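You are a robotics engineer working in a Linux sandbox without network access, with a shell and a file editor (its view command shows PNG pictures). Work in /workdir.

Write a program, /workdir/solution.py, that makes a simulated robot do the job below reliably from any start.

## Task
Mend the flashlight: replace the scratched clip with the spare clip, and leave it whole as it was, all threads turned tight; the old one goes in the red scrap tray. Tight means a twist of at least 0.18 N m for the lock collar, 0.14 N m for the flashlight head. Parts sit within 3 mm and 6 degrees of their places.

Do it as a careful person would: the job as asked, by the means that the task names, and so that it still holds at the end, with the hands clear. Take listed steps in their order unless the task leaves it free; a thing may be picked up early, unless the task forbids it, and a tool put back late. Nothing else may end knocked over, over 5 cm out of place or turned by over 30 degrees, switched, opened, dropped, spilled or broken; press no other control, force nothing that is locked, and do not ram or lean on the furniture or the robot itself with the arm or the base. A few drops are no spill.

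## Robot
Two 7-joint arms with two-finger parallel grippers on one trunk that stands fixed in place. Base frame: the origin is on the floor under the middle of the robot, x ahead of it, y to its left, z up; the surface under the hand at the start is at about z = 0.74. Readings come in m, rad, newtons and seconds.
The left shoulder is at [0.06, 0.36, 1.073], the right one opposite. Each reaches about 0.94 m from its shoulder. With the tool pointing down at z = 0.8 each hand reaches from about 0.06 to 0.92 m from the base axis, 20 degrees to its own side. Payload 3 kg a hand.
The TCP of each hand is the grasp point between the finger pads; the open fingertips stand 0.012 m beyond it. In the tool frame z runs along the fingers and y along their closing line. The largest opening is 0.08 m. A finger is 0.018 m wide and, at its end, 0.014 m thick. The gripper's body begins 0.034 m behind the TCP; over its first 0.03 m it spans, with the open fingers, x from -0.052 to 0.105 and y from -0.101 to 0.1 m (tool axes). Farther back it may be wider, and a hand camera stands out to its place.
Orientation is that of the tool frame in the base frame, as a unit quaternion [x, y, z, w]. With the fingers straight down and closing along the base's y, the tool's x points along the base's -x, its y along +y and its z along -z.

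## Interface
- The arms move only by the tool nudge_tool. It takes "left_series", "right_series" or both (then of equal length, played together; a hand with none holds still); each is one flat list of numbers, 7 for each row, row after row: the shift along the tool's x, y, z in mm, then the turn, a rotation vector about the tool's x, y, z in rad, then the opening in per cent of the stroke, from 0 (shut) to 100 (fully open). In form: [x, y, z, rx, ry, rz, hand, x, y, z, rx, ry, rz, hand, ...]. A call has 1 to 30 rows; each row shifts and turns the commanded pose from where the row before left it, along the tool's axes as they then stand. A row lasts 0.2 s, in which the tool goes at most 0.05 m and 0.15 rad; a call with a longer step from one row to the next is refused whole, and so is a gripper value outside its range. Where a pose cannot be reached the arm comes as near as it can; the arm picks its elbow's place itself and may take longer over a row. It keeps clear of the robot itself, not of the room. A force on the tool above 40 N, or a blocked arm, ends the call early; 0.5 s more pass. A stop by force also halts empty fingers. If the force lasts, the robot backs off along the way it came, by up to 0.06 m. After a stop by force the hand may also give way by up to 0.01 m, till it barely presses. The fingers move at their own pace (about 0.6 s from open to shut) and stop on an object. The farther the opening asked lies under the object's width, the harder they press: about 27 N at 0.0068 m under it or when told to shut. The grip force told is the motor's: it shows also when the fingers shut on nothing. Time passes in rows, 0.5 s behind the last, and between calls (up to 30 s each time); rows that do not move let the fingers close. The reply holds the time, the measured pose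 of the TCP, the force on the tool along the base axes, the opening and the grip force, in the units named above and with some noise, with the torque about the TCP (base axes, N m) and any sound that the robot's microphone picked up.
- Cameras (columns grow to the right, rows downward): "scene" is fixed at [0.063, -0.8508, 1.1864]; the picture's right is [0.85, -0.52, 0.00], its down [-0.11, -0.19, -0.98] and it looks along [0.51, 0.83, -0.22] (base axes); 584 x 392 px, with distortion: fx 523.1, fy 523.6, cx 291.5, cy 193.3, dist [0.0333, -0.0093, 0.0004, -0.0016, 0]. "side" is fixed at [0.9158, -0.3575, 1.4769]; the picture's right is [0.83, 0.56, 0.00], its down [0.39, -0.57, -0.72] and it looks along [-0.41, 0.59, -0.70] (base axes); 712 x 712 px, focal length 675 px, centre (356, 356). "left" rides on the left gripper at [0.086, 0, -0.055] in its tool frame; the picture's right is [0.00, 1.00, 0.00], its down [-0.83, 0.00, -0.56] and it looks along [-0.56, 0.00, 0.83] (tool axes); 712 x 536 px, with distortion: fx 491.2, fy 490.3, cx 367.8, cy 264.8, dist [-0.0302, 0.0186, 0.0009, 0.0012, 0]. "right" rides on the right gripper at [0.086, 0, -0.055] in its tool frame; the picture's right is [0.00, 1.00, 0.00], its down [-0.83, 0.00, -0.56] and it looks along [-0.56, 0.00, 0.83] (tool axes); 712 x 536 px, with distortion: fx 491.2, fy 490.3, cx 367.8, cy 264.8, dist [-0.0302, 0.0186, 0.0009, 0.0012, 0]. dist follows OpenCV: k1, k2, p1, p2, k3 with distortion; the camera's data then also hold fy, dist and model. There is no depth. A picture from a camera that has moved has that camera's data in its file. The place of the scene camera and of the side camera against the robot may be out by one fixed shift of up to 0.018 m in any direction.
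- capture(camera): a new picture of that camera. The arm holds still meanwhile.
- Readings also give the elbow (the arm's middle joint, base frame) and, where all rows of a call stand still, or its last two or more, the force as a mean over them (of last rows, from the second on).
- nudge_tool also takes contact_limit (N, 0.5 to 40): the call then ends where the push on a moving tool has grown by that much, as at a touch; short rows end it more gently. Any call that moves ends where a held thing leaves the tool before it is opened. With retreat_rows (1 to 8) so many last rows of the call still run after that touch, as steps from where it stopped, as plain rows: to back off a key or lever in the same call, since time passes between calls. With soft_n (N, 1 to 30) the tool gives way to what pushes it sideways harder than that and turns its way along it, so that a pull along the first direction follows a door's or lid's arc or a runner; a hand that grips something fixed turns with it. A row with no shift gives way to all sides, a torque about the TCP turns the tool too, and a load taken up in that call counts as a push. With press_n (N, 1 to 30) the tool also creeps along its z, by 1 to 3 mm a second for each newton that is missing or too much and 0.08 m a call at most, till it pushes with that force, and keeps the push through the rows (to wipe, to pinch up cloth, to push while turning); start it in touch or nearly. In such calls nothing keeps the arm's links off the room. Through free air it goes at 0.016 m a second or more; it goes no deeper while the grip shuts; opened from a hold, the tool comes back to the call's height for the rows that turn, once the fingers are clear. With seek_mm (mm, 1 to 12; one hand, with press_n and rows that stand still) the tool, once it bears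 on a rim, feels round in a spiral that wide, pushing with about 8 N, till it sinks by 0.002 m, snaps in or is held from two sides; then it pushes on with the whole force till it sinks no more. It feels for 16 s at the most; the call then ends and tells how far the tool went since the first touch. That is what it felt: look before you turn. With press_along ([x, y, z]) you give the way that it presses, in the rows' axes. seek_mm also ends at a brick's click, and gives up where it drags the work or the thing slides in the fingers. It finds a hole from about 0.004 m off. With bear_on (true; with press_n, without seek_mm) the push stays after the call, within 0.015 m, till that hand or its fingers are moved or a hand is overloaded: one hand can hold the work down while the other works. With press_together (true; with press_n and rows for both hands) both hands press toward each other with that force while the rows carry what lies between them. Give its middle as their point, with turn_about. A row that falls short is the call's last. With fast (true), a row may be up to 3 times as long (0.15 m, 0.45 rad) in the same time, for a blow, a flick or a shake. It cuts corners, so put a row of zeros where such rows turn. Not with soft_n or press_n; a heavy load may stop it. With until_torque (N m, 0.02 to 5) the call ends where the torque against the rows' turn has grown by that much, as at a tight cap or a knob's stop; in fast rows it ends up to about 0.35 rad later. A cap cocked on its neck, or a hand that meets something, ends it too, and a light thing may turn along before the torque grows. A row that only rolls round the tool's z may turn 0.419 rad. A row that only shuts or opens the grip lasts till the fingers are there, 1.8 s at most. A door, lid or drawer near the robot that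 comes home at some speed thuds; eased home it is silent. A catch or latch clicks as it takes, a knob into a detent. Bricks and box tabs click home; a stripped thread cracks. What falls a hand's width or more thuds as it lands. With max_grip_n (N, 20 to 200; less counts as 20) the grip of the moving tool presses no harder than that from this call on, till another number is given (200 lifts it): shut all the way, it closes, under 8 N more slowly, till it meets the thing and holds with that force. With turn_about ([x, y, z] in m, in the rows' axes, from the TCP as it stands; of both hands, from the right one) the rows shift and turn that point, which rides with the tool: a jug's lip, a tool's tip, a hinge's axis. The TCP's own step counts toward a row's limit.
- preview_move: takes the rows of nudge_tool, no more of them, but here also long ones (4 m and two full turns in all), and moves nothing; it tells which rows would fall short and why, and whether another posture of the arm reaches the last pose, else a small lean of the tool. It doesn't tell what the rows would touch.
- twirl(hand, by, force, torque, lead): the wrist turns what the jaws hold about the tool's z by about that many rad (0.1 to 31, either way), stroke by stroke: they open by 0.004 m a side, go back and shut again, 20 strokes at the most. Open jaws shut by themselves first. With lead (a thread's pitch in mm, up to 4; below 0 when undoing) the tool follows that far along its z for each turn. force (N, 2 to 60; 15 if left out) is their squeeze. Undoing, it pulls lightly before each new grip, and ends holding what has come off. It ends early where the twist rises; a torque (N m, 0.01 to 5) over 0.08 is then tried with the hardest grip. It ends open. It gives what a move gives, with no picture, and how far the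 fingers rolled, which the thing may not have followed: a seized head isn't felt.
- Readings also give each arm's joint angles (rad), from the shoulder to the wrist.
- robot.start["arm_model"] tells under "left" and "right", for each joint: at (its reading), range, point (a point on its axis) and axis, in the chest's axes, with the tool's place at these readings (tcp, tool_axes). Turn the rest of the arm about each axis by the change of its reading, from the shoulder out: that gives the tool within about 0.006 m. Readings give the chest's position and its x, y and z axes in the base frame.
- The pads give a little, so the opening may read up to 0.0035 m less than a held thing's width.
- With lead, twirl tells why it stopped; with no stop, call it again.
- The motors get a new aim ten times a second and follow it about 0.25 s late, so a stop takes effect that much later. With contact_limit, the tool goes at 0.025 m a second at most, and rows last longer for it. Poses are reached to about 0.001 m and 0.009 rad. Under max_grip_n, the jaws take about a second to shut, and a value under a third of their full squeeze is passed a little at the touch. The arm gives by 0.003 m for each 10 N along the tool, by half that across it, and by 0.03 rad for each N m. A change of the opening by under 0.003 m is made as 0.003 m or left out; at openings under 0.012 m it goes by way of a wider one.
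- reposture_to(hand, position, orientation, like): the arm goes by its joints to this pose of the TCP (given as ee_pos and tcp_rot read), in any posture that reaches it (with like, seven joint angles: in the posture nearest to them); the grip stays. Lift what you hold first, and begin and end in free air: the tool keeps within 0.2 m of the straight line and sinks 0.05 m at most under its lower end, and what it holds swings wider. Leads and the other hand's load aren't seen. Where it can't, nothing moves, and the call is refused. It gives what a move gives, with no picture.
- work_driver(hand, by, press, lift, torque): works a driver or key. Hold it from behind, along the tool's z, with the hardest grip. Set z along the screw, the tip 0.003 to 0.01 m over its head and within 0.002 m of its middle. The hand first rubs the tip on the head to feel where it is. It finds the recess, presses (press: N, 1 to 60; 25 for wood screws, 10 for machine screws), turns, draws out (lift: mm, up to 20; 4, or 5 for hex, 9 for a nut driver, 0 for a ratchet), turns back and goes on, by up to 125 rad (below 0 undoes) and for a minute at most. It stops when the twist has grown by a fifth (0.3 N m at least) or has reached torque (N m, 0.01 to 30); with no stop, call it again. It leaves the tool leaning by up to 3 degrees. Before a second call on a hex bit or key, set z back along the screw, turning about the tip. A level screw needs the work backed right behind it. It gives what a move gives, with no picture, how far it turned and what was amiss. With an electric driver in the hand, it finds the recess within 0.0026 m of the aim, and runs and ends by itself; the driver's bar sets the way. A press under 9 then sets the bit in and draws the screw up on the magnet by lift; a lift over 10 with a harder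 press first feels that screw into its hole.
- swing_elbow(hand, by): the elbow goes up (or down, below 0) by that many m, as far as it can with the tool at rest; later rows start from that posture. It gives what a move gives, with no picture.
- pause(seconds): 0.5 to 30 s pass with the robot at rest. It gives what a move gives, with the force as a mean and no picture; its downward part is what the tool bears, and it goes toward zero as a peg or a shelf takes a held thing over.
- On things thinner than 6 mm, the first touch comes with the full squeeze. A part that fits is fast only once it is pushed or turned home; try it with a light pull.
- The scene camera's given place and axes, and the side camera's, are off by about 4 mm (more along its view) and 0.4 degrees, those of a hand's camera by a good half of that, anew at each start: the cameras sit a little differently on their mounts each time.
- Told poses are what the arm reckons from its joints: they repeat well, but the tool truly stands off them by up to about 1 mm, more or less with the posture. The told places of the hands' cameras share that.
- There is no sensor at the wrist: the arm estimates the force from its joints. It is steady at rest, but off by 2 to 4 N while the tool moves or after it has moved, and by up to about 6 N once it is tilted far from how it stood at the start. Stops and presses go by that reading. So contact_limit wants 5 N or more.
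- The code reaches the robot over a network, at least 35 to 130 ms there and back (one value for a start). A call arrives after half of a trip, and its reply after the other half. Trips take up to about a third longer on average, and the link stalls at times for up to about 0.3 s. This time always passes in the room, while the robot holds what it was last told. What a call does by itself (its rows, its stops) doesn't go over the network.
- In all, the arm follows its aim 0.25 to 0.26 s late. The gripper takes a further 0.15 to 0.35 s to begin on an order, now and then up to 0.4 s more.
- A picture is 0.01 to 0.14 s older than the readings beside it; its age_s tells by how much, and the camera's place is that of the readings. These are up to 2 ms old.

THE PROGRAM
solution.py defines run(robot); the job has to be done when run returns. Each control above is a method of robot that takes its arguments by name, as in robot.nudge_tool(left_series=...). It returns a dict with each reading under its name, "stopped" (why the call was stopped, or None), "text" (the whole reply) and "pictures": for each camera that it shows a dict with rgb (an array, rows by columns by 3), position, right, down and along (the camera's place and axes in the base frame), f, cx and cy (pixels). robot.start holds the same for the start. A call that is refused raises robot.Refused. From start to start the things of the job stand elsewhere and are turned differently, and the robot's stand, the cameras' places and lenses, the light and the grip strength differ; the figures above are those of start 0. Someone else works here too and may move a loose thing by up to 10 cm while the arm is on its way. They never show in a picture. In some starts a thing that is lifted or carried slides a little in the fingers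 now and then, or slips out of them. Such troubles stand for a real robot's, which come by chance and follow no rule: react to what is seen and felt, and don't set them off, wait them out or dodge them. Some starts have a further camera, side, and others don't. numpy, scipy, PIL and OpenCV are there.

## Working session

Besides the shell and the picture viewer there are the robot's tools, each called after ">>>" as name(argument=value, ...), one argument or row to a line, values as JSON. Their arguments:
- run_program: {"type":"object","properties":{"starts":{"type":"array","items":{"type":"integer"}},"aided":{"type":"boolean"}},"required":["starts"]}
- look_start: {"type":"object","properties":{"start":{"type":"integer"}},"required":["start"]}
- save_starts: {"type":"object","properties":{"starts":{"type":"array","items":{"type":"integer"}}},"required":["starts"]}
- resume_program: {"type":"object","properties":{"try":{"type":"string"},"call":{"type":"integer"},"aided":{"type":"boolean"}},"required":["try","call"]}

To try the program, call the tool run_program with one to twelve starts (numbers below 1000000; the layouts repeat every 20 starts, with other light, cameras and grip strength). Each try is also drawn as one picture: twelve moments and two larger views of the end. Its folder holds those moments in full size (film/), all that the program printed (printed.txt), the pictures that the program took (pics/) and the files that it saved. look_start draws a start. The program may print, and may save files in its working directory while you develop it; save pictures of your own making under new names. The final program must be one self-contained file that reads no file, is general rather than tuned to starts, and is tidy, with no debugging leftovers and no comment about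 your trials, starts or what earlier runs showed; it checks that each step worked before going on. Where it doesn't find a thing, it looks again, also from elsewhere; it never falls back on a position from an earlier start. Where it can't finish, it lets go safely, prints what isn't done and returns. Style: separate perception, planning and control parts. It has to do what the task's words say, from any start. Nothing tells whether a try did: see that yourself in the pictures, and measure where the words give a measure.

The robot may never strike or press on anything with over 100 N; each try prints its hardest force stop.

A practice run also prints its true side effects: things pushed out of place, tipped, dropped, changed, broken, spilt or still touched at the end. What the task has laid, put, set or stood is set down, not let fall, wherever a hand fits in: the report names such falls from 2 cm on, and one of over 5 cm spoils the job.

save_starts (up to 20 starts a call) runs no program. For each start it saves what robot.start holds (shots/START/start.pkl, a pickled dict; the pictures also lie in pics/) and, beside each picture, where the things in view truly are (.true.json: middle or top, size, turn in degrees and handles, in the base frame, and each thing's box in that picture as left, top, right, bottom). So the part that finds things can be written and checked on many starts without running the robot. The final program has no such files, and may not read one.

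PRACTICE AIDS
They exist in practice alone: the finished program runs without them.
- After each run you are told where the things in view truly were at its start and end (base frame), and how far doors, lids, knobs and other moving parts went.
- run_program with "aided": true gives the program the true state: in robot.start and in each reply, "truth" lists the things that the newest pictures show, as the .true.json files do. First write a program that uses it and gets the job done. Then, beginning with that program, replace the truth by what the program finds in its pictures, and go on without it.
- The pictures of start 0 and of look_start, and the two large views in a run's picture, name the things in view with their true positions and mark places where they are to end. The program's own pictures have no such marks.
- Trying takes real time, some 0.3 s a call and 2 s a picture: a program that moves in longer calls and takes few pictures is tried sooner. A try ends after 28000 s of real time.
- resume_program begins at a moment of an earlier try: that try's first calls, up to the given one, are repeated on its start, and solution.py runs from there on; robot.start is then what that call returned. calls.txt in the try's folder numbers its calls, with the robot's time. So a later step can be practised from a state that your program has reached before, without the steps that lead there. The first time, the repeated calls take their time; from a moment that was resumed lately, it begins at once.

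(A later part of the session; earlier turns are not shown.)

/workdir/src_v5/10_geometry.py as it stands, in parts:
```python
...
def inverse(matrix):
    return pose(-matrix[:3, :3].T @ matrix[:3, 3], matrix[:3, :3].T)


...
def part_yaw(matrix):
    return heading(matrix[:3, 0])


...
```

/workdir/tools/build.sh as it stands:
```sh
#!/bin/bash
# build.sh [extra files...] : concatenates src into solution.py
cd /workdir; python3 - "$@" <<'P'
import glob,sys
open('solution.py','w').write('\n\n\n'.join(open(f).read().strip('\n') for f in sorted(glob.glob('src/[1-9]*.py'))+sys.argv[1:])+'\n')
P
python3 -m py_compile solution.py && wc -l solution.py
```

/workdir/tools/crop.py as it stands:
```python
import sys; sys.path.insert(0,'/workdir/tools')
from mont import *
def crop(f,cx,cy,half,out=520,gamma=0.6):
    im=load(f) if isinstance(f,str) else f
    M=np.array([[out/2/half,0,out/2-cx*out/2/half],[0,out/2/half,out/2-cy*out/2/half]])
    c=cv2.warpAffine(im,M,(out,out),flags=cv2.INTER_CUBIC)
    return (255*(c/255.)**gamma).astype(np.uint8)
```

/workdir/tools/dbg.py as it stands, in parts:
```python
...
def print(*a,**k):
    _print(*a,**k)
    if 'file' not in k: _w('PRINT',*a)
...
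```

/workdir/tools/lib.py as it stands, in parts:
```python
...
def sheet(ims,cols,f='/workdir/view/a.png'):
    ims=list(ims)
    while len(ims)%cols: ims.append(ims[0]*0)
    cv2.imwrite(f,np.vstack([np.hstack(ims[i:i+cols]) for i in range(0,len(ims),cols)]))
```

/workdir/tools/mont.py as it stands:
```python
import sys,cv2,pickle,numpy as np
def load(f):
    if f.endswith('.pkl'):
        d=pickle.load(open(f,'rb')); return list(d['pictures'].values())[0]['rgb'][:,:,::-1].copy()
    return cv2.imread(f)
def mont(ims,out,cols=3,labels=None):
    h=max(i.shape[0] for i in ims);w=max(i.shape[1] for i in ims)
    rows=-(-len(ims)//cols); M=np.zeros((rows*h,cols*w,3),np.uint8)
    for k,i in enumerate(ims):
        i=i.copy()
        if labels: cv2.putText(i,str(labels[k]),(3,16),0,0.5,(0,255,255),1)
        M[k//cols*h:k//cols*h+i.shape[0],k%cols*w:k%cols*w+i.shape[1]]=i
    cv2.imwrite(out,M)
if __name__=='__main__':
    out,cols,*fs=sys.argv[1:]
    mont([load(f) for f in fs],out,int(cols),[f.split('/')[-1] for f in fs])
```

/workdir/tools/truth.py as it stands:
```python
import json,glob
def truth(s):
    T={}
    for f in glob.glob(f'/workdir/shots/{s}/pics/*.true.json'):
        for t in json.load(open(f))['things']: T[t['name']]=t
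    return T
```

```bash
cd /workdir/tools && grep -A22 -m1 INJECT ../runs/036_start117/log.txt | cut -c1-170; cat > t69.py <<'EOF'
from lib import *
import os
W=lambda a:(a+180)%360-180
for d in sorted(glob.glob('/workdir/runs/02[689]_*')):
    rows=[]; last=None
    for f in sorted(glob.glob(d+'/v*.pkl')):
        x=pickle.load(open(f,'rb')); T=x['truth']; h=T.get('flashlight head')
        if h is None: continue
        pl=x['parts'][0][0]; w=x['parts'][0][1]
        if pl=='hand': w=x['tool']@inverse(x['grasp'])
        key=(pl[0],round(h['centre'][2],3) if pl=='flashlight' else 0)
        item='%s:%d/%s'%(pl[0],h['yaw'],'-' if w is None else '%d'%W(h['yaw']-np.degrees(part_yaw(w))))
        if key!=last: rows.append([item,item])
        rows[-1][1]=item; last=key
    print(os.path.basename(d)[9:],' '.join(a if a==b else a+'>'+b[2:] for a,b in rows[1:]))
EOF
python t69.py
```

```text
INJECT top [706.2 -30.4 913.2] y164.5 l0.2
PRINT Trying again: the right arm was stopped: the held thing left the tool (injected).
#54 t96 r set_fingers<back_off [706.2 -30.4 913.2] y164.5 l0.2 gap56.1 G0 Fz -1.6 Tz -0.06  
#55 t98 r retreat<back_off [706.1 -30.5 973.5] y164.5 l0.2 gap56.1 G0 Fz -1.9 Tz -0.13  
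#56 t104 r travel<look_down_on<search [705.7 -29.7 952.1] y0.3 l0.5 gap56.1 G0 Fz -1.3 Tz 0.07  
      look v010 #57 look_down_on<search 
      measure_axis (True, array([705.5, -30. ]))
      measure_seated ('top', '[705.5 -30.0 866.0] y164.5 t0.0')
#58 t107 r travel<look_down_on<overviews<survey<take [615.2 -58.7 1115.0] y-0.2 l14.3 gap56.1 G0 Fz -1.0 Tz -0.11  
      look v011 #59 look_down_on<overviews<survey<take 
      measure_leg (True, '[772.6 -189.4 816.0] y-17.5 t0.0')
      find_part ('spare clip', '[772.6 -189.4 816.0] y-17.5 t0.0')
      find_tray [790.6 15.9 740.0] y105.8 t0.0
#60 t112 r travel<look_down_on<inspect<grip_top<unscrew<take [705.4 -29.9 958.8] y99.3 l0.3 gap56.1 G0 Fz 0.3 Tz -0.03  
      look v012 #61 look_down_on<inspect<grip_top<unscrew<take 
      measure_axis (True, array([705.4, -29.9]))
      measure_seated ('top', '[705.4 -29.9 866.0] y164.5 t0.0')
#62 t113 r travel<close_on<grip_top<unscrew<take [705.3 -29.8 944.3] y99.3 l0.3 gap53.1 G0 Fz 0.2 Tz 0.0  
#63 t116 r lower<close_on<grip_top<unscrew<take [705.6 -30.0 902.0] y99.3 l0.3 gap53.1 G0 Fz 0.9 Tz 0.0  
#64 t117 r close_on<grip_top<unscrew<take [704.8 -30.0 898.7] y99.3 l0.3 gap53.1 G0 Fz 0.9 Tz 0.08  
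#65 t118 r set_fingers<close_on<grip_top<unscrew<take [705.8 -29.6 898.7] y99.3 l0.4 gap39.9 G38 Fz -0.1 Tz -0.04  
#66 t120 r roll<turn_top<unscrew<take [705.4 -30.5 898.5] y-15.5 l0.3 gap39.9 G38 Fz 0.0 Tz -0.02  
#67 t123 r roll<turn_top<unscrew<take [705.0 -30.3 898.7] y164.6 l0.3 gap39.9 G38 Fz -0.7 Tz -0.09  
33 f:88/71 f:88/71 h:-48/71 b:-49/71 h:71/71>72/71 f:72/71 f:32/32
34 f:90/69 f:90/69 h:-50/69 b:-51/69 h:70/69>69/69 f:70/69 f:34/34
35 f:90/69 f:90/69 h:-49/71 b:-49/70 l:-49/70 b:-49/-51 h:-52/-52 f:-52/-52 f:-90/-90
36 f:92/71 f:92/71 h:-48/71 b:-49/71 l:-49/71 b:-49/-48 l:-49/-48 b:-49/-47 l:-49/-47 b:-49/-45 l:-49/-45 b:-49/-49 l:-49/-49 b:-49/-48 l:-49/-48 b:-49/-51 l:-49/-51 b:-49/-49
37 f:88/-76 f:88/-76 h:-76/-76 b:-77/-77 h:-77/-76 f:-77/-77 f:-112/-112
38 f:90/69 f:90/69 h:-50/69 b:-51/69 l:-51/69 b:-51/-50 l:-51/-50 b:-51/-49 l:-51/-49 b:-51/-50 l:-51/-50 b:-51/-49 l:-51/-49 b:-51/-51 l:-51/-51 b:-51/-51 l:-51/-51 b:-51/-48
39 f:89/72 f:89/72 h:73/72 b:72/72
41 f:92/71 f:92/71 h:-48/72 b:-48/72 l:-48/72 b:-48/-46 l:-48/-46 b:-48/-47 h:-48/-48>-48/-47 f:-48/-48 f:-89/-89
42 f:90/62 f:90/62 h:-57/63 b:-57/63 l:-57/63 b:-57/-56 h:-57/-56>-57/-57 f:-57/-57 f:-82/-82
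43 f:92/72 f:92/72 h:-47/72 b:-49/70 l:-49/70 b:-49/-48 h:-48/-47>-48/-48 f:-48/-47 f:-100/-100
44 f:90/-72 f:89/-73 h:127/-72 b:127/-73 h:107/-73>107/-72 f:106/-73 f:68/68
45 f:88/71 f:88/71 h:-48/71 b:-49/71 h:72/71>72/72 f:72/72 f:37/37
58 f:90/69 f:90/69 h:-49/70 b:-49/70 h:70/70>71/70 f:70/70 f:35/35
59 f:89/72 f:89/72 h:72/72 b:72/71
60 f:91/64 f:91/64 h:-35/64 b:-35/64 h:65/64 f:65/65 f:31/31
61 f:89/68 f:89/68 h:-51/69 b:-51/69 h:69/69>69/68 f:69/68 f:21/21
62 f:89/61 f:89/61 h:-58/61 b:-58/62 h:62/61 f:61/61 f:19/19
63 f:88/68 f:87/67 h:-52/68 b:-53/67 h:68/67>67/67 f:67/67 f:16/16
64 f:90/-73 f:90/-73 h:-73/-73 b:-73/-72 h:-133/-72 f:-133/-73 f:-174/-174
65 f:89/72 f:89/72 h:-47/72 b:-48/72 h:73/72 f:72/72 f:39/39
66 f:82/71 f:82/71 h:-28/71 b:-29/71 h:162/71>162/72 f:163/73 f:106/106
67 f:95/71 f:95/71 h:-68/71 b:-69/71 h:71/71>72/71 f:71/71 f:49/49
68 f:90/73 f:90/73 h:-46/73 b:-47/73 h:73/72 f:73/72 f:39/39
69 f:88/60 f:88/60 h:-79/60 b:-79/61 h:60/60>61/60 f:60/59 f:14/14
59 f:89/72 f:88/71 h:72/72 b:72/72 h:72/72 f:72/72 f:35/35
70 f:92/72 f:91/71 h:52/71 b:52/71 h:72/72>72/71 f:72/72 f:30/30
71 f:93/70 f:92/69 h:71/70 b:70/70 h:71/70>71/71 f:71/71 f:48/48
72 f:84/71 f:84/71 h:52/72 b:52/72 h:72/72 f:72/72 f:34/34
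73 f:89/72 f:89/72 h:73/72 b:73/73 h:73/73>73/72 f:73/72 f:44/44
74 f:88/68 f:88/68 h:69/69 b:69/68 h:68/68 f:68/68 f:15/15
75 f:88/67 f:88/67 h:68/67 b:67/67 h:67/67>68/67 f:67/67 f:25/25
76 f:89/69 f:89/69 h:49/68 b:49/68 h:69/68>69/69 f:69/69 f:36/36
77 f:92/-72 f:92/-72 h:-72/-72 b:-72/-72 h:-72/-72 f:-71/-71 f:-110/-110
78 f:91/70 f:91/70 h:51/71 b:51/71 h:71/70 f:71/70 f:37/37
79 f:88/71 f:88/71 h:72/72 b:72/71 h:72/72>72/71 f:72/71 f:39/39
84 f:91/-71 f:91/-71 h:-12/-72 b:-12/-71 h:18/-71>18/-72 f:17/-72 f:-22/-22
```

```bash
cd /workdir && tools/build.sh && rm -rf src_v6 && cp -r src src_v6
```

```text
1996 solution.py
```

>>> run_program(
  starts=[119,124,125,126,127,128,129,130,131,132,133,134],
)

```text
start 119: the program ran to its end; ended at 509 s after 287 calls; force stops 0; side effects: none; picture: runs/037_start119/film.png
truly, at the start (base frame, m): flashlight barrel middle [0.755, 0.02, 0.809], turned -90.0 degrees; spare clip middle [0.736, -0.117, 0.79], turned -123.0 degrees; grip ring middle [0.755, 0.02, 0.853], turned -90.0 degrees; lanyard ring middle [0.755, 0.015, 0.86], turned -90.0 degrees; lamp module middle [0.755, 0.02, 0.879], turned -90.0 degrees; lock collar middle [0.755, 0.02, 0.871], turned -90.0 degrees; flashlight head middle [0.755, 0.02, 0.887], turned -90.0 degrees; scratched clip middle [0.753, 0.02, 0.819], turned -90.0 degrees; red scrap tray top [0.656, 0.045, 0.744], turned -1.0 degrees; clip peg middle [0.737, -0.118, 0.781], turned -123.0 degrees; scrap tray middle [0.656, 0.045, 0.752], turned -1.0 degrees
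truly, at the end (base frame, m): flashlight barrel middle [0.755, 0.02, 0.809], turned -91.0 degrees; spare clip middle [0.753, 0.021, 0.819], turned -88.0 degrees; grip ring middle [0.755, 0.021, 0.853], turned -91.0 degrees; lanyard ring middle [0.755, 0.016, 0.86], turned -91.0 degrees; lamp module middle [0.755, 0.02, 0.879], turned 39.0 degrees; lock collar middle [0.755, 0.02, 0.871], turned 37.0 degrees; flashlight head middle [0.755, 0.02, 0.887], turned 37.0 degrees; scratched clip middle [0.669, 0.069, 0.76], turned -90.0 degrees; red scrap tray top [0.658, 0.046, 0.744], turned -2.0 degrees; scrap tray middle [0.658, 0.046, 0.752], turned -2.0 degrees; clip peg middle [0.737, -0.118, 0.781], turned -123.0 degrees
Trying again: the fingers did not close on the lanyard ring.
Trying again: the left arm was stopped: stopped in row 7 (left hand): the held thing left the tool; the commanded pose is now the measured one.
The flashlight is mended.

start 124: the program ran to its end; ended at 450 s after 260 calls; force stops 0; side effects: none; picture: runs/037_start124/film.png
truly, at the start (base frame, m): flashlight barrel middle [0.755, -0.03, 0.809], turned -90.0 degrees; spare clip middle [0.819, -0.199, 0.79], turned -83.0 degrees; grip ring middle [0.755, -0.03, 0.853], turned -90.0 degrees; lanyard ring middle [0.755, -0.035, 0.86], turned -90.0 degrees; lamp module middle [0.755, -0.03, 0.879], turned -90.0 degrees; lock collar middle [0.755, -0.03, 0.871], turned -90.0 degrees; flashlight head middle [0.755, -0.03, 0.887], turned -90.0 degrees; scratched clip middle [0.753, -0.03, 0.819], turned -90.0 degrees; red scrap tray top [0.655, -0.017, 0.744], turned -20.0 degrees; scrap tray middle [0.655, -0.017, 0.752], turned -20.0 degrees
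truly, at the end (base frame, m): flashlight barrel middle [0.755, -0.03, 0.809], turned -91.0 degrees; spare clip middle [0.754, -0.031, 0.819], turned -91.0 degrees; grip ring middle [0.756, -0.03, 0.853], turned -88.0 degrees; lanyard ring middle [0.755, -0.035, 0.86], turned -90.0 degrees; lamp module middle [0.755, -0.03, 0.879], turned -81.0 degrees; lock collar middle [0.755, -0.03, 0.871], turned -82.0 degrees; flashlight head middle [0.755, -0.03, 0.887], turned -82.0 degrees; scratched clip middle [0.656, -0.03, 0.746], turned 17.0 degrees; red scrap tray top [0.655, -0.018, 0.744], turned -20.0 degrees; scrap tray middle [0.655, -0.018, 0.752], turned -20.0 degrees; clip peg middle [0.82, -0.199, 0.781], turned -83.0 degrees; leaflet middle [1.008, -0.039, 0.873], turned -85.0 degrees
The flashlight is mended.

start 125: the program ran to its end; ended at 478 s after 284 calls; force stops 0; side effects: none; picture: runs/037_start125/film.png
truly, at the start (base frame, m): flashlight barrel middle [0.755, 0.02, 0.809], turned -90.0 degrees; spare clip middle [0.805, -0.084, 0.79], turned -65.0 degrees; grip ring middle [0.755, 0.02, 0.853], turned -90.0 degrees; lanyard ring middle [0.755, 0.015, 0.86], turned -90.0 degrees; lamp module middle [0.755, 0.02, 0.879], turned -90.0 degrees; lock collar middle [0.755, 0.02, 0.871], turned -90.0 degrees; flashlight head middle [0.755, 0.02, 0.887], turned -90.0 degrees; scratched clip middle [0.753, 0.02, 0.819], turned -90.0 degrees; red scrap tray top [0.677, -0.073, 0.744], turned 78.0 degrees; scrap tray middle [0.677, -0.073, 0.752], turned 78.0 degrees; clip peg middle [0.807, -0.083, 0.781], turned -65.0 degrees
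truly, at the end (base frame, m): flashlight barrel middle [0.755, 0.02, 0.809], turned -91.0 degrees; spare clip middle [0.754, 0.02, 0.819], turned -90.0 degrees; grip ring middle [0.755, 0.02, 0.853], turned -89.0 degrees; lanyard ring middle [0.754, 0.015, 0.86], turned -94.0 degrees; lamp module middle [0.755, 0.02, 0.879], turned 36.0 degrees; lock collar middle [0.755, 0.02, 0.871], turned 37.0 degrees; flashlight head middle [0.755, 0.02, 0.887], turned 37.0 degrees; scratched clip middle [0.685, -0.073, 0.746], turned 76.0 degrees; red scrap tray top [0.678, -0.074, 0.744], turned 78.0 degrees; scrap tray middle [0.678, -0.074, 0.752], turned 78.0 degrees; clip peg middle [0.807, -0.083, 0.781], turned -65.0 degrees
The flashlight is mended.

start 126: the program ran to its end; ended at 468 s after 298 calls; force stops 0; side effects: none; picture: runs/037_start126/film.png
truly, at the start (base frame, m): flashlight barrel middle [0.605, 0.02, 0.809], turned -90.0 degrees; spare clip middle [0.548, -0.113, 0.79], turned -67.0 degrees; grip ring middle [0.605, 0.02, 0.853], turned -90.0 degrees; lanyard ring middle [0.605, 0.015, 0.86], turned -90.0 degrees; lamp module middle [0.605, 0.02, 0.879], turned -90.0 degrees; lock collar middle [0.605, 0.02, 0.871], turned -90.0 degrees; flashlight head middle [0.605, 0.02, 0.887], turned -90.0 degrees; scratched clip middle [0.603, 0.02, 0.819], turned -90.0 degrees; red scrap tray top [0.691, -0.005, 0.744], turned 100.0 degrees; clip peg middle [0.55, -0.112, 0.781], turned -67.0 degrees; plinth middle [0.73, -0.375, 0.754], turned -97.0 degrees; short ruler middle [0.707, -0.535, 0.826], turned -90.0 degrees; plinth middle [0.715, -0.445, 0.754], turned -86.0 degrees; scrap tray middle [0.691, -0.005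, 0.752], turned 100.0 degrees; plinth middle [0.815, -0.375, 0.754], turned -88.0 degrees; plinth middle [0.795, -0.445, 0.754], turned -81.0 degrees
truly, at the end (base frame, m): flashlight barrel middle [0.605, 0.02, 0.809], turned -91.0 degrees; spare clip middle [0.604, 0.02, 0.819], turned -90.0 degrees; grip ring middle [0.605, 0.021, 0.853], turned -90.0 degrees; lanyard ring middle [0.605, 0.016, 0.86], turned -91.0 degrees; lamp module middle [0.606, 0.02, 0.879], turned 19.0 degrees; lock collar middle [0.605, 0.02, 0.871], turned 17.0 degrees; flashlight head middle [0.605, 0.02, 0.887], turned 17.0 degrees; scratched clip middle [0.682, -0.011, 0.746], turned -59.0 degrees; red scrap tray top [0.69, -0.007, 0.744], turned 99.0 degrees; clip peg middle [0.55, -0.112, 0.781], turned -67.0 degrees; scrap tray middle [0.69, -0.007, 0.752], turned 99.0 degrees; short ruler middle [0.707, -0.535, 0.826], turned -90.0 degrees; leaflet middle [0.862, -0.027, 0.873], turned -89.0 degrees
The flashlight is mended.

start 127: the program ran to its end; ended at 476 s after 288 calls; force stops 0; side effects: none; picture: runs/037_start127/film.png
truly, at the start (base frame, m): flashlight barrel middle [0.755, 0.12, 0.809], turned -90.0 degrees; spare clip middle [0.798, -0.049, 0.79], turned -82.0 degrees; grip ring middle [0.755, 0.12, 0.853], turned -90.0 degrees; lanyard ring middle [0.755, 0.115, 0.86], turned -90.0 degrees; lamp module middle [0.755, 0.12, 0.879], turned -90.0 degrees; lock collar middle [0.755, 0.12, 0.871], turned -90.0 degrees; flashlight head middle [0.755, 0.12, 0.887], turned -90.0 degrees; scratched clip middle [0.753, 0.12, 0.819], turned -90.0 degrees; red scrap tray top [0.66, -0.03, 0.744], turned -90.0 degrees; scrap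 tray middle [0.66, -0.03, 0.752], turned -90.0 degrees; clip peg middle [0.8, -0.049, 0.781], turned -82.0 degrees
truly, at the end (base frame, m): flashlight barrel middle [0.755, 0.12, 0.809], turned -91.0 degrees; spare clip middle [0.754, 0.121, 0.819], turned -91.0 degrees; grip ring middle [0.755, 0.119, 0.853], turned -89.0 degrees; lanyard ring middle [0.756, 0.114, 0.86], turned -90.0 degrees; lamp module middle [0.755, 0.12, 0.879], turned 9.0 degrees; lock collar middle [0.755, 0.12, 0.871], turned 10.0 degrees; flashlight head middle [0.755, 0.12, 0.887], turned 10.0 degrees; scratched clip middle [0.667, -0.03, 0.746], turned 90.0 degrees; red scrap tray top [0.661, -0.03, 0.744], turned -90.0 degrees; scrap tray middle [0.661, -0.03, 0.752], turned -90.0 degrees; clip peg middle [0.8, -0.049, 0.781], turned -82.0 degrees
The flashlight is mended.

start 128: the program ran to its end; ended at 512 s after 294 calls; force stops 0; side effects: none; picture: runs/037_start128/film.png
truly, at the start (base frame, m): flashlight barrel middle [0.755, 0.02, 0.809], turned -90.0 degrees; spare clip middle [0.796, -0.178, 0.79], turned -120.0 degrees; grip ring middle [0.755, 0.02, 0.853], turned -90.0 degrees; lanyard ring middle [0.755, 0.015, 0.86], turned -90.0 degrees; lamp module middle [0.755, 0.02, 0.879], turned -90.0 degrees; lock collar middle [0.755, 0.02, 0.871], turned -90.0 degrees; flashlight head middle [0.755, 0.02, 0.887], turned -90.0 degrees; scratched clip middle [0.753, 0.02, 0.819], turned -90.0 degrees; red scrap tray top [0.66, -0.13, 0.744], turned -90.0 degrees; scrap tray middle [0.66, -0.13, 0.752], turned -90.0 degrees; clip peg middle [0.798, -0.179, 0.781], turned -120.0 degrees
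truly, at the end (base frame, m): flashlight barrel middle [0.755, 0.02, 0.809], turned -91.0 degrees; spare clip middle [0.754, 0.02, 0.819], turned -89.0 degrees; grip ring middle [0.756, 0.02, 0.853], turned -89.0 degrees; lanyard ring middle [0.755, 0.015, 0.86], turned -90.0 degrees; lamp module middle [0.755, 0.019, 0.879], turned 41.0 degrees; lock collar middle [0.755, 0.02, 0.871], turned 41.0 degrees; flashlight head middle [0.755, 0.02, 0.887], turned 41.0 degrees; scratched clip middle [0.668, -0.131, 0.746], turned 90.0 degrees; red scrap tray top [0.661, -0.13, 0.744], turned -90.0 degrees; scrap tray middle [0.661, -0.13, 0.752], turned -90.0 degrees; clip peg middle [0.798, -0.179, 0.781], turned -120.0 degrees
Trying again: the fingers did not close on the lanyard ring.
The flashlight is mended.

start 129: the program ran to its end; ended at 469 s after 263 calls; force stops 0; side effects: none; picture: runs/037_start129/film.png
truly, at the start (base frame, m): flashlight barrel middle [0.755, 0.17, 0.809], turned -90.0 degrees; spare clip middle [0.836, 0.057, 0.79], turned -127.0 degrees; grip ring middle [0.755, 0.17, 0.853], turned -90.0 degrees; lanyard ring middle [0.755, 0.165, 0.86], turned -90.0 degrees; lamp module middle [0.755, 0.17, 0.879], turned -90.0 degrees; lock collar middle [0.755, 0.17, 0.871], turned -90.0 degrees; flashlight head middle [0.755, 0.17, 0.887], turned -90.0 degrees; scratched clip middle [0.753, 0.17, 0.819], turned -90.0 degrees; red scrap tray top [0.66, 0.02, 0.744], turned -90.0 degrees; scrap tray middle [0.66, 0.02, 0.752], turned -90.0 degrees; clip peg middle [0.838, 0.056, 0.781], turned -127.0 degrees; plinth middle [0.88, -0.225, 0.754], turned -97.0 degrees; short ruler middle [0.857, -0.385, 0.826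], turned -90.0 degrees; plinth middle [0.865, -0.295, 0.754], turned -86.0 degrees
truly, at the end (base frame, m): flashlight barrel middle [0.755, 0.17, 0.809], turned -91.0 degrees; spare clip middle [0.754, 0.169, 0.819], turned -89.0 degrees; grip ring middle [0.755, 0.17, 0.853], turned -92.0 degrees; lanyard ring middle [0.755, 0.165, 0.86], turned -89.0 degrees; lamp module middle [0.755, 0.17, 0.879], turned 21.0 degrees; lock collar middle [0.755, 0.17, 0.871], turned 21.0 degrees; flashlight head middle [0.755, 0.17, 0.887], turned 21.0 degrees; scratched clip middle [0.668, 0.021, 0.746], turned 90.0 degrees; red scrap tray top [0.661, 0.02, 0.744], turned -90.0 degrees; scrap tray middle [0.661, 0.02, 0.752], turned -90.0 degrees; clip peg middle [0.838, 0.056, 0.781], turned -127.0 degrees
The flashlight is mended.

start 130: the program ran to its end; ended at 478 s after 269 calls; force stops 0; side effects: none; picture: runs/037_start130/film.png
truly, at the start (base frame, m): flashlight barrel middle [0.755, 0.07, 0.809], turned -90.0 degrees; spare clip middle [0.81, -0.082, 0.79], turned -103.0 degrees; grip ring middle [0.755, 0.07, 0.853], turned -90.0 degrees; lanyard ring middle [0.755, 0.065, 0.86], turned -90.0 degrees; lamp module middle [0.755, 0.07, 0.879], turned -90.0 degrees; lock collar middle [0.755, 0.07, 0.871], turned -90.0 degrees; flashlight head middle [0.755, 0.07, 0.887], turned -90.0 degrees; scratched clip middle [0.753, 0.07, 0.819], turned -90.0 degrees; red scrap tray top [0.66, -0.08, 0.744], turned -90.0 degrees; scrap tray middle [0.66, -0.08, 0.752], turned -90.0 degrees; clip peg middle [0.812, -0.082, 0.781], turned -103.0 degrees
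truly, at the end (base frame, m): flashlight barrel middle [0.755, 0.07, 0.809], turned -91.0 degrees; spare clip middle [0.754, 0.07, 0.819], turned -89.0 degrees; grip ring middle [0.754, 0.07, 0.853], turned -92.0 degrees; lanyard ring middle [0.755, 0.065, 0.86], turned -91.0 degrees; lamp module middle [0.755, 0.07, 0.879], turned 36.0 degrees; lock collar middle [0.755, 0.07, 0.871], turned 38.0 degrees; flashlight head middle [0.755, 0.07, 0.887], turned 38.0 degrees; scratched clip middle [0.667, -0.081, 0.746], turned 90.0 degrees; red scrap tray top [0.66, -0.08, 0.744], turned -90.0 degrees; scrap tray middle [0.66, -0.08, 0.752], turned -90.0 degrees; clip peg middle [0.812, -0.082, 0.781], turned -103.0 degrees; leaflet middle [0.988, -0.004, 0.873], turned -84.0 degrees
The flashlight is mended.

start 131: the program ran to its end; ended at 475 s after 273 calls; force stops 0; side effects: none; picture: runs/037_start131/film.png
truly, at the start (base frame, m): flashlight barrel middle [0.705, 0.12, 0.809], turned -90.0 degrees; spare clip middle [0.787, -0.03, 0.79], turned -89.0 degrees; grip ring middle [0.705, 0.12, 0.853], turned -90.0 degrees; lanyard ring middle [0.705, 0.115, 0.86], turned -90.0 degrees; lamp module middle [0.705, 0.12, 0.879], turned -90.0 degrees; lock collar middle [0.705, 0.12, 0.871], turned -90.0 degrees; flashlight head middle [0.705, 0.12, 0.887], turned -90.0 degrees; scratched clip middle [0.703, 0.12, 0.819], turned -90.0 degrees; red scrap tray top [0.598, 0.119, 0.744], turned -151.0 degrees; scrap tray middle [0.598, 0.119, 0.752], turned -151.0 degrees; clip peg middle [0.789, -0.03, 0.781], turned -89.0 degrees
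truly, at the end (base frame, m): flashlight barrel middle [0.705, 0.12, 0.809], turned -91.0 degrees; spare clip middle [0.704, 0.12, 0.819], turned -90.0 degrees; grip ring middle [0.705, 0.12, 0.853], turned -92.0 degrees; lanyard ring middle [0.705, 0.114, 0.86], turned -91.0 degrees; lamp module middle [0.705, 0.12, 0.879], turned 37.0 degrees; lock collar middle [0.705, 0.12, 0.871], turned 37.0 degrees; flashlight head middle [0.705, 0.12, 0.887], turned 37.0 degrees; scratched clip middle [0.603, 0.113, 0.746], turned 30.0 degrees; red scrap tray top [0.598, 0.118, 0.744], turned -151.0 degrees; scrap tray middle [0.598, 0.118, 0.752], turned -151.0 degrees; clip peg middle [0.789, -0.03, 0.781], turned -89.0 degrees; leaflet middle [0.939, 0.097, 0.873], turned -91.0 degrees
The flashlight is mended.

start 132: the program ran to its end; ended at 478 s after 307 calls; force stops 0; side effects: none; picture: runs/037_start132/film.png
truly, at the start (base frame, m): flashlight barrel middle [0.655, 0.02, 0.809], turned -90.0 degrees; spare clip middle [0.72, -0.044, 0.79], turned -99.0 degrees; grip ring middle [0.655, 0.02, 0.853], turned -90.0 degrees; lanyard ring middle [0.655, 0.015, 0.86], turned -90.0 degrees; lamp module middle [0.655, 0.02, 0.879], turned -90.0 degrees; lock collar middle [0.655, 0.02, 0.871], turned -90.0 degrees; flashlight head middle [0.655, 0.02, 0.887], turned -90.0 degrees; scratched clip middle [0.653, 0.02, 0.819], turned -90.0 degrees; red scrap tray top [0.611, -0.13, 0.744], turned -8.0 degrees; scrap tray middle [0.611, -0.13, 0.752], turned -8.0 degrees; clip peg middle [0.722, -0.044, 0.781], turned -99.0 degrees
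truly, at the end (base frame, m): flashlight barrel middle [0.655, 0.02, 0.809], turned -91.0 degrees; spare clip middle [0.653, 0.021, 0.819], turned -89.0 degrees; grip ring middle [0.655, 0.021, 0.853], turned -90.0 degrees; lanyard ring middle [0.655, 0.016, 0.86], turned -90.0 degrees; lamp module middle [0.655, 0.02, 0.879], turned 42.0 degrees; lock collar middle [0.655, 0.02, 0.871], turned 41.0 degrees; flashlight head middle [0.655, 0.02, 0.887], turned 41.0 degrees; scratched clip middle [0.613, -0.123, 0.746], turned 165.0 degrees; red scrap tray top [0.611, -0.13, 0.744], turned -8.0 degrees; clip peg middle [0.722, -0.044, 0.781], turned -99.0 degrees; scrap tray middle [0.611, -0.13, 0.752], turned -8.0 degrees
The flashlight is mended.

start 133: the program ran to its end; ended at 497 s after 283 calls; force stops 0; side effects: none; picture: runs/037_start133/film.png
truly, at the start (base frame, m): flashlight barrel middle [0.755, 0.02, 0.809], turned -90.0 degrees; spare clip middle [0.861, -0.119, 0.79], turned -127.0 degrees; grip ring middle [0.755, 0.02, 0.853], turned -90.0 degrees; lanyard ring middle [0.755, 0.015, 0.86], turned -90.0 degrees; lamp module middle [0.755, 0.02, 0.879], turned -90.0 degrees; lock collar middle [0.755, 0.02, 0.871], turned -90.0 degrees; flashlight head middle [0.755, 0.02, 0.887], turned -90.0 degrees; scratched clip middle [0.753, 0.02, 0.819], turned -90.0 degrees; red scrap tray top [0.716, -0.144, 0.744], turned -99.0 degrees; scrap tray middle [0.716, -0.144, 0.752], turned -99.0 degrees; clip peg middle [0.862, -0.121, 0.781], turned -127.0 degrees; plinth middle [0.88, -0.375, 0.754], turned -97.0 degrees; short ruler middle [0.857, -0.535, 0.826], turned -90.0 degrees; plinth middle [0.865, -0.445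, 0.754], turned -86.0 degrees
truly, at the end (base frame, m): flashlight barrel middle [0.755, 0.02, 0.809], turned -91.0 degrees; spare clip middle [0.754, 0.02, 0.819], turned -89.0 degrees; grip ring middle [0.754, 0.02, 0.853], turned -90.0 degrees; lanyard ring middle [0.755, 0.015, 0.86], turned -89.0 degrees; lamp module middle [0.755, 0.02, 0.879], turned 39.0 degrees; lock collar middle [0.755, 0.02, 0.871], turned 39.0 degrees; flashlight head middle [0.755, 0.02, 0.887], turned 39.0 degrees; scratched clip middle [0.723, -0.146, 0.746], turned 75.0 degrees; red scrap tray top [0.716, -0.144, 0.744], turned -99.0 degrees; scrap tray middle [0.716, -0.144, 0.752], turned -99.0 degrees; clip peg middle [0.862, -0.121, 0.781], turned -127.0 degrees
The flashlight is mended.

start 134: the program ran to its end; ended at 472 s after 298 calls; force stops 0; side effects: none; picture: runs/037_start134/film.png
truly, at the start (base frame, m): flashlight barrel middle [0.755, 0.07, 0.809], turned -90.0 degrees; spare clip middle [0.707, -0.156, 0.79], turned -96.0 degrees; grip ring middle [0.755, 0.07, 0.853], turned -90.0 degrees; lanyard ring middle [0.755, 0.065, 0.86], turned -90.0 degrees; lamp module middle [0.755, 0.07, 0.879], turned -90.0 degrees; lock collar middle [0.755, 0.07, 0.871], turned -90.0 degrees; flashlight head middle [0.755, 0.07, 0.887], turned -90.0 degrees; scratched clip middle [0.753, 0.07, 0.819], turned -90.0 degrees; red scrap tray top [0.681, -0.028, 0.744], turned -126.0 degrees; clip peg middle [0.709, -0.156, 0.781], turned -96.0 degrees; scrap tray middle [0.681, -0.028, 0.752], turned -126.0 degrees
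truly, at the end (base frame, m): flashlight barrel middle [0.755, 0.07, 0.809], turned -91.0 degrees; spare clip middle [0.754, 0.069, 0.819], turned -90.0 degrees; grip ring middle [0.755, 0.069, 0.853], turned -90.0 degrees; lanyard ring middle [0.755, 0.065, 0.86], turned -90.0 degrees; lamp module middle [0.755, 0.07, 0.879], turned 27.0 degrees; lock collar middle [0.755, 0.07, 0.871], turned 28.0 degrees; flashlight head middle [0.755, 0.07, 0.887], turned 28.0 degrees; scratched clip middle [0.687, -0.031, 0.746], turned 60.0 degrees; red scrap tray top [0.682, -0.029, 0.744], turned -126.0 degrees; scrap tray middle [0.682, -0.029, 0.752], turned -126.0 degrees; clip peg middle [0.709, -0.156, 0.781], turned -96.0 degrees; leaflet middle [0.989, 0.037, 0.873], turned -89.0 degrees
The flashlight is mended.
```

```bash
cd /workdir/tools && python - <<'EOF'
from lib import *
import os
fs=sorted(glob.glob('/workdir/runs/037_start128/pics/*_left.png')); print(len(fs),[os.path.basename(f)[:3] for f in fs])
ims=[]
for f in fs[-21:-9]:
    im=cv2.resize(cv2.imread(f),None,fx=0.45,fy=0.45,interpolation=cv2.INTER_AREA); cv2.putText(im,os.path.basename(f)[:3],(5,20),0,0.6,(0,255,255),2); ims.append(im)
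sheet(ims,4)
EOF
```

```text
50 ['000', '003', '006', '008', '011', '013', '016', '019', '058', '060', '064', '072', '075', '081', '083', '087', '094', '097', '103', '105', '108', '116', '118', '124', '126', '131', '138', '140', '183', '190', '194', '204', '207', '209', '218', '220', '228', '231', '237', '240', '242', '249', '253', '259', '261', '329', '331', '333', '335', '337']
```

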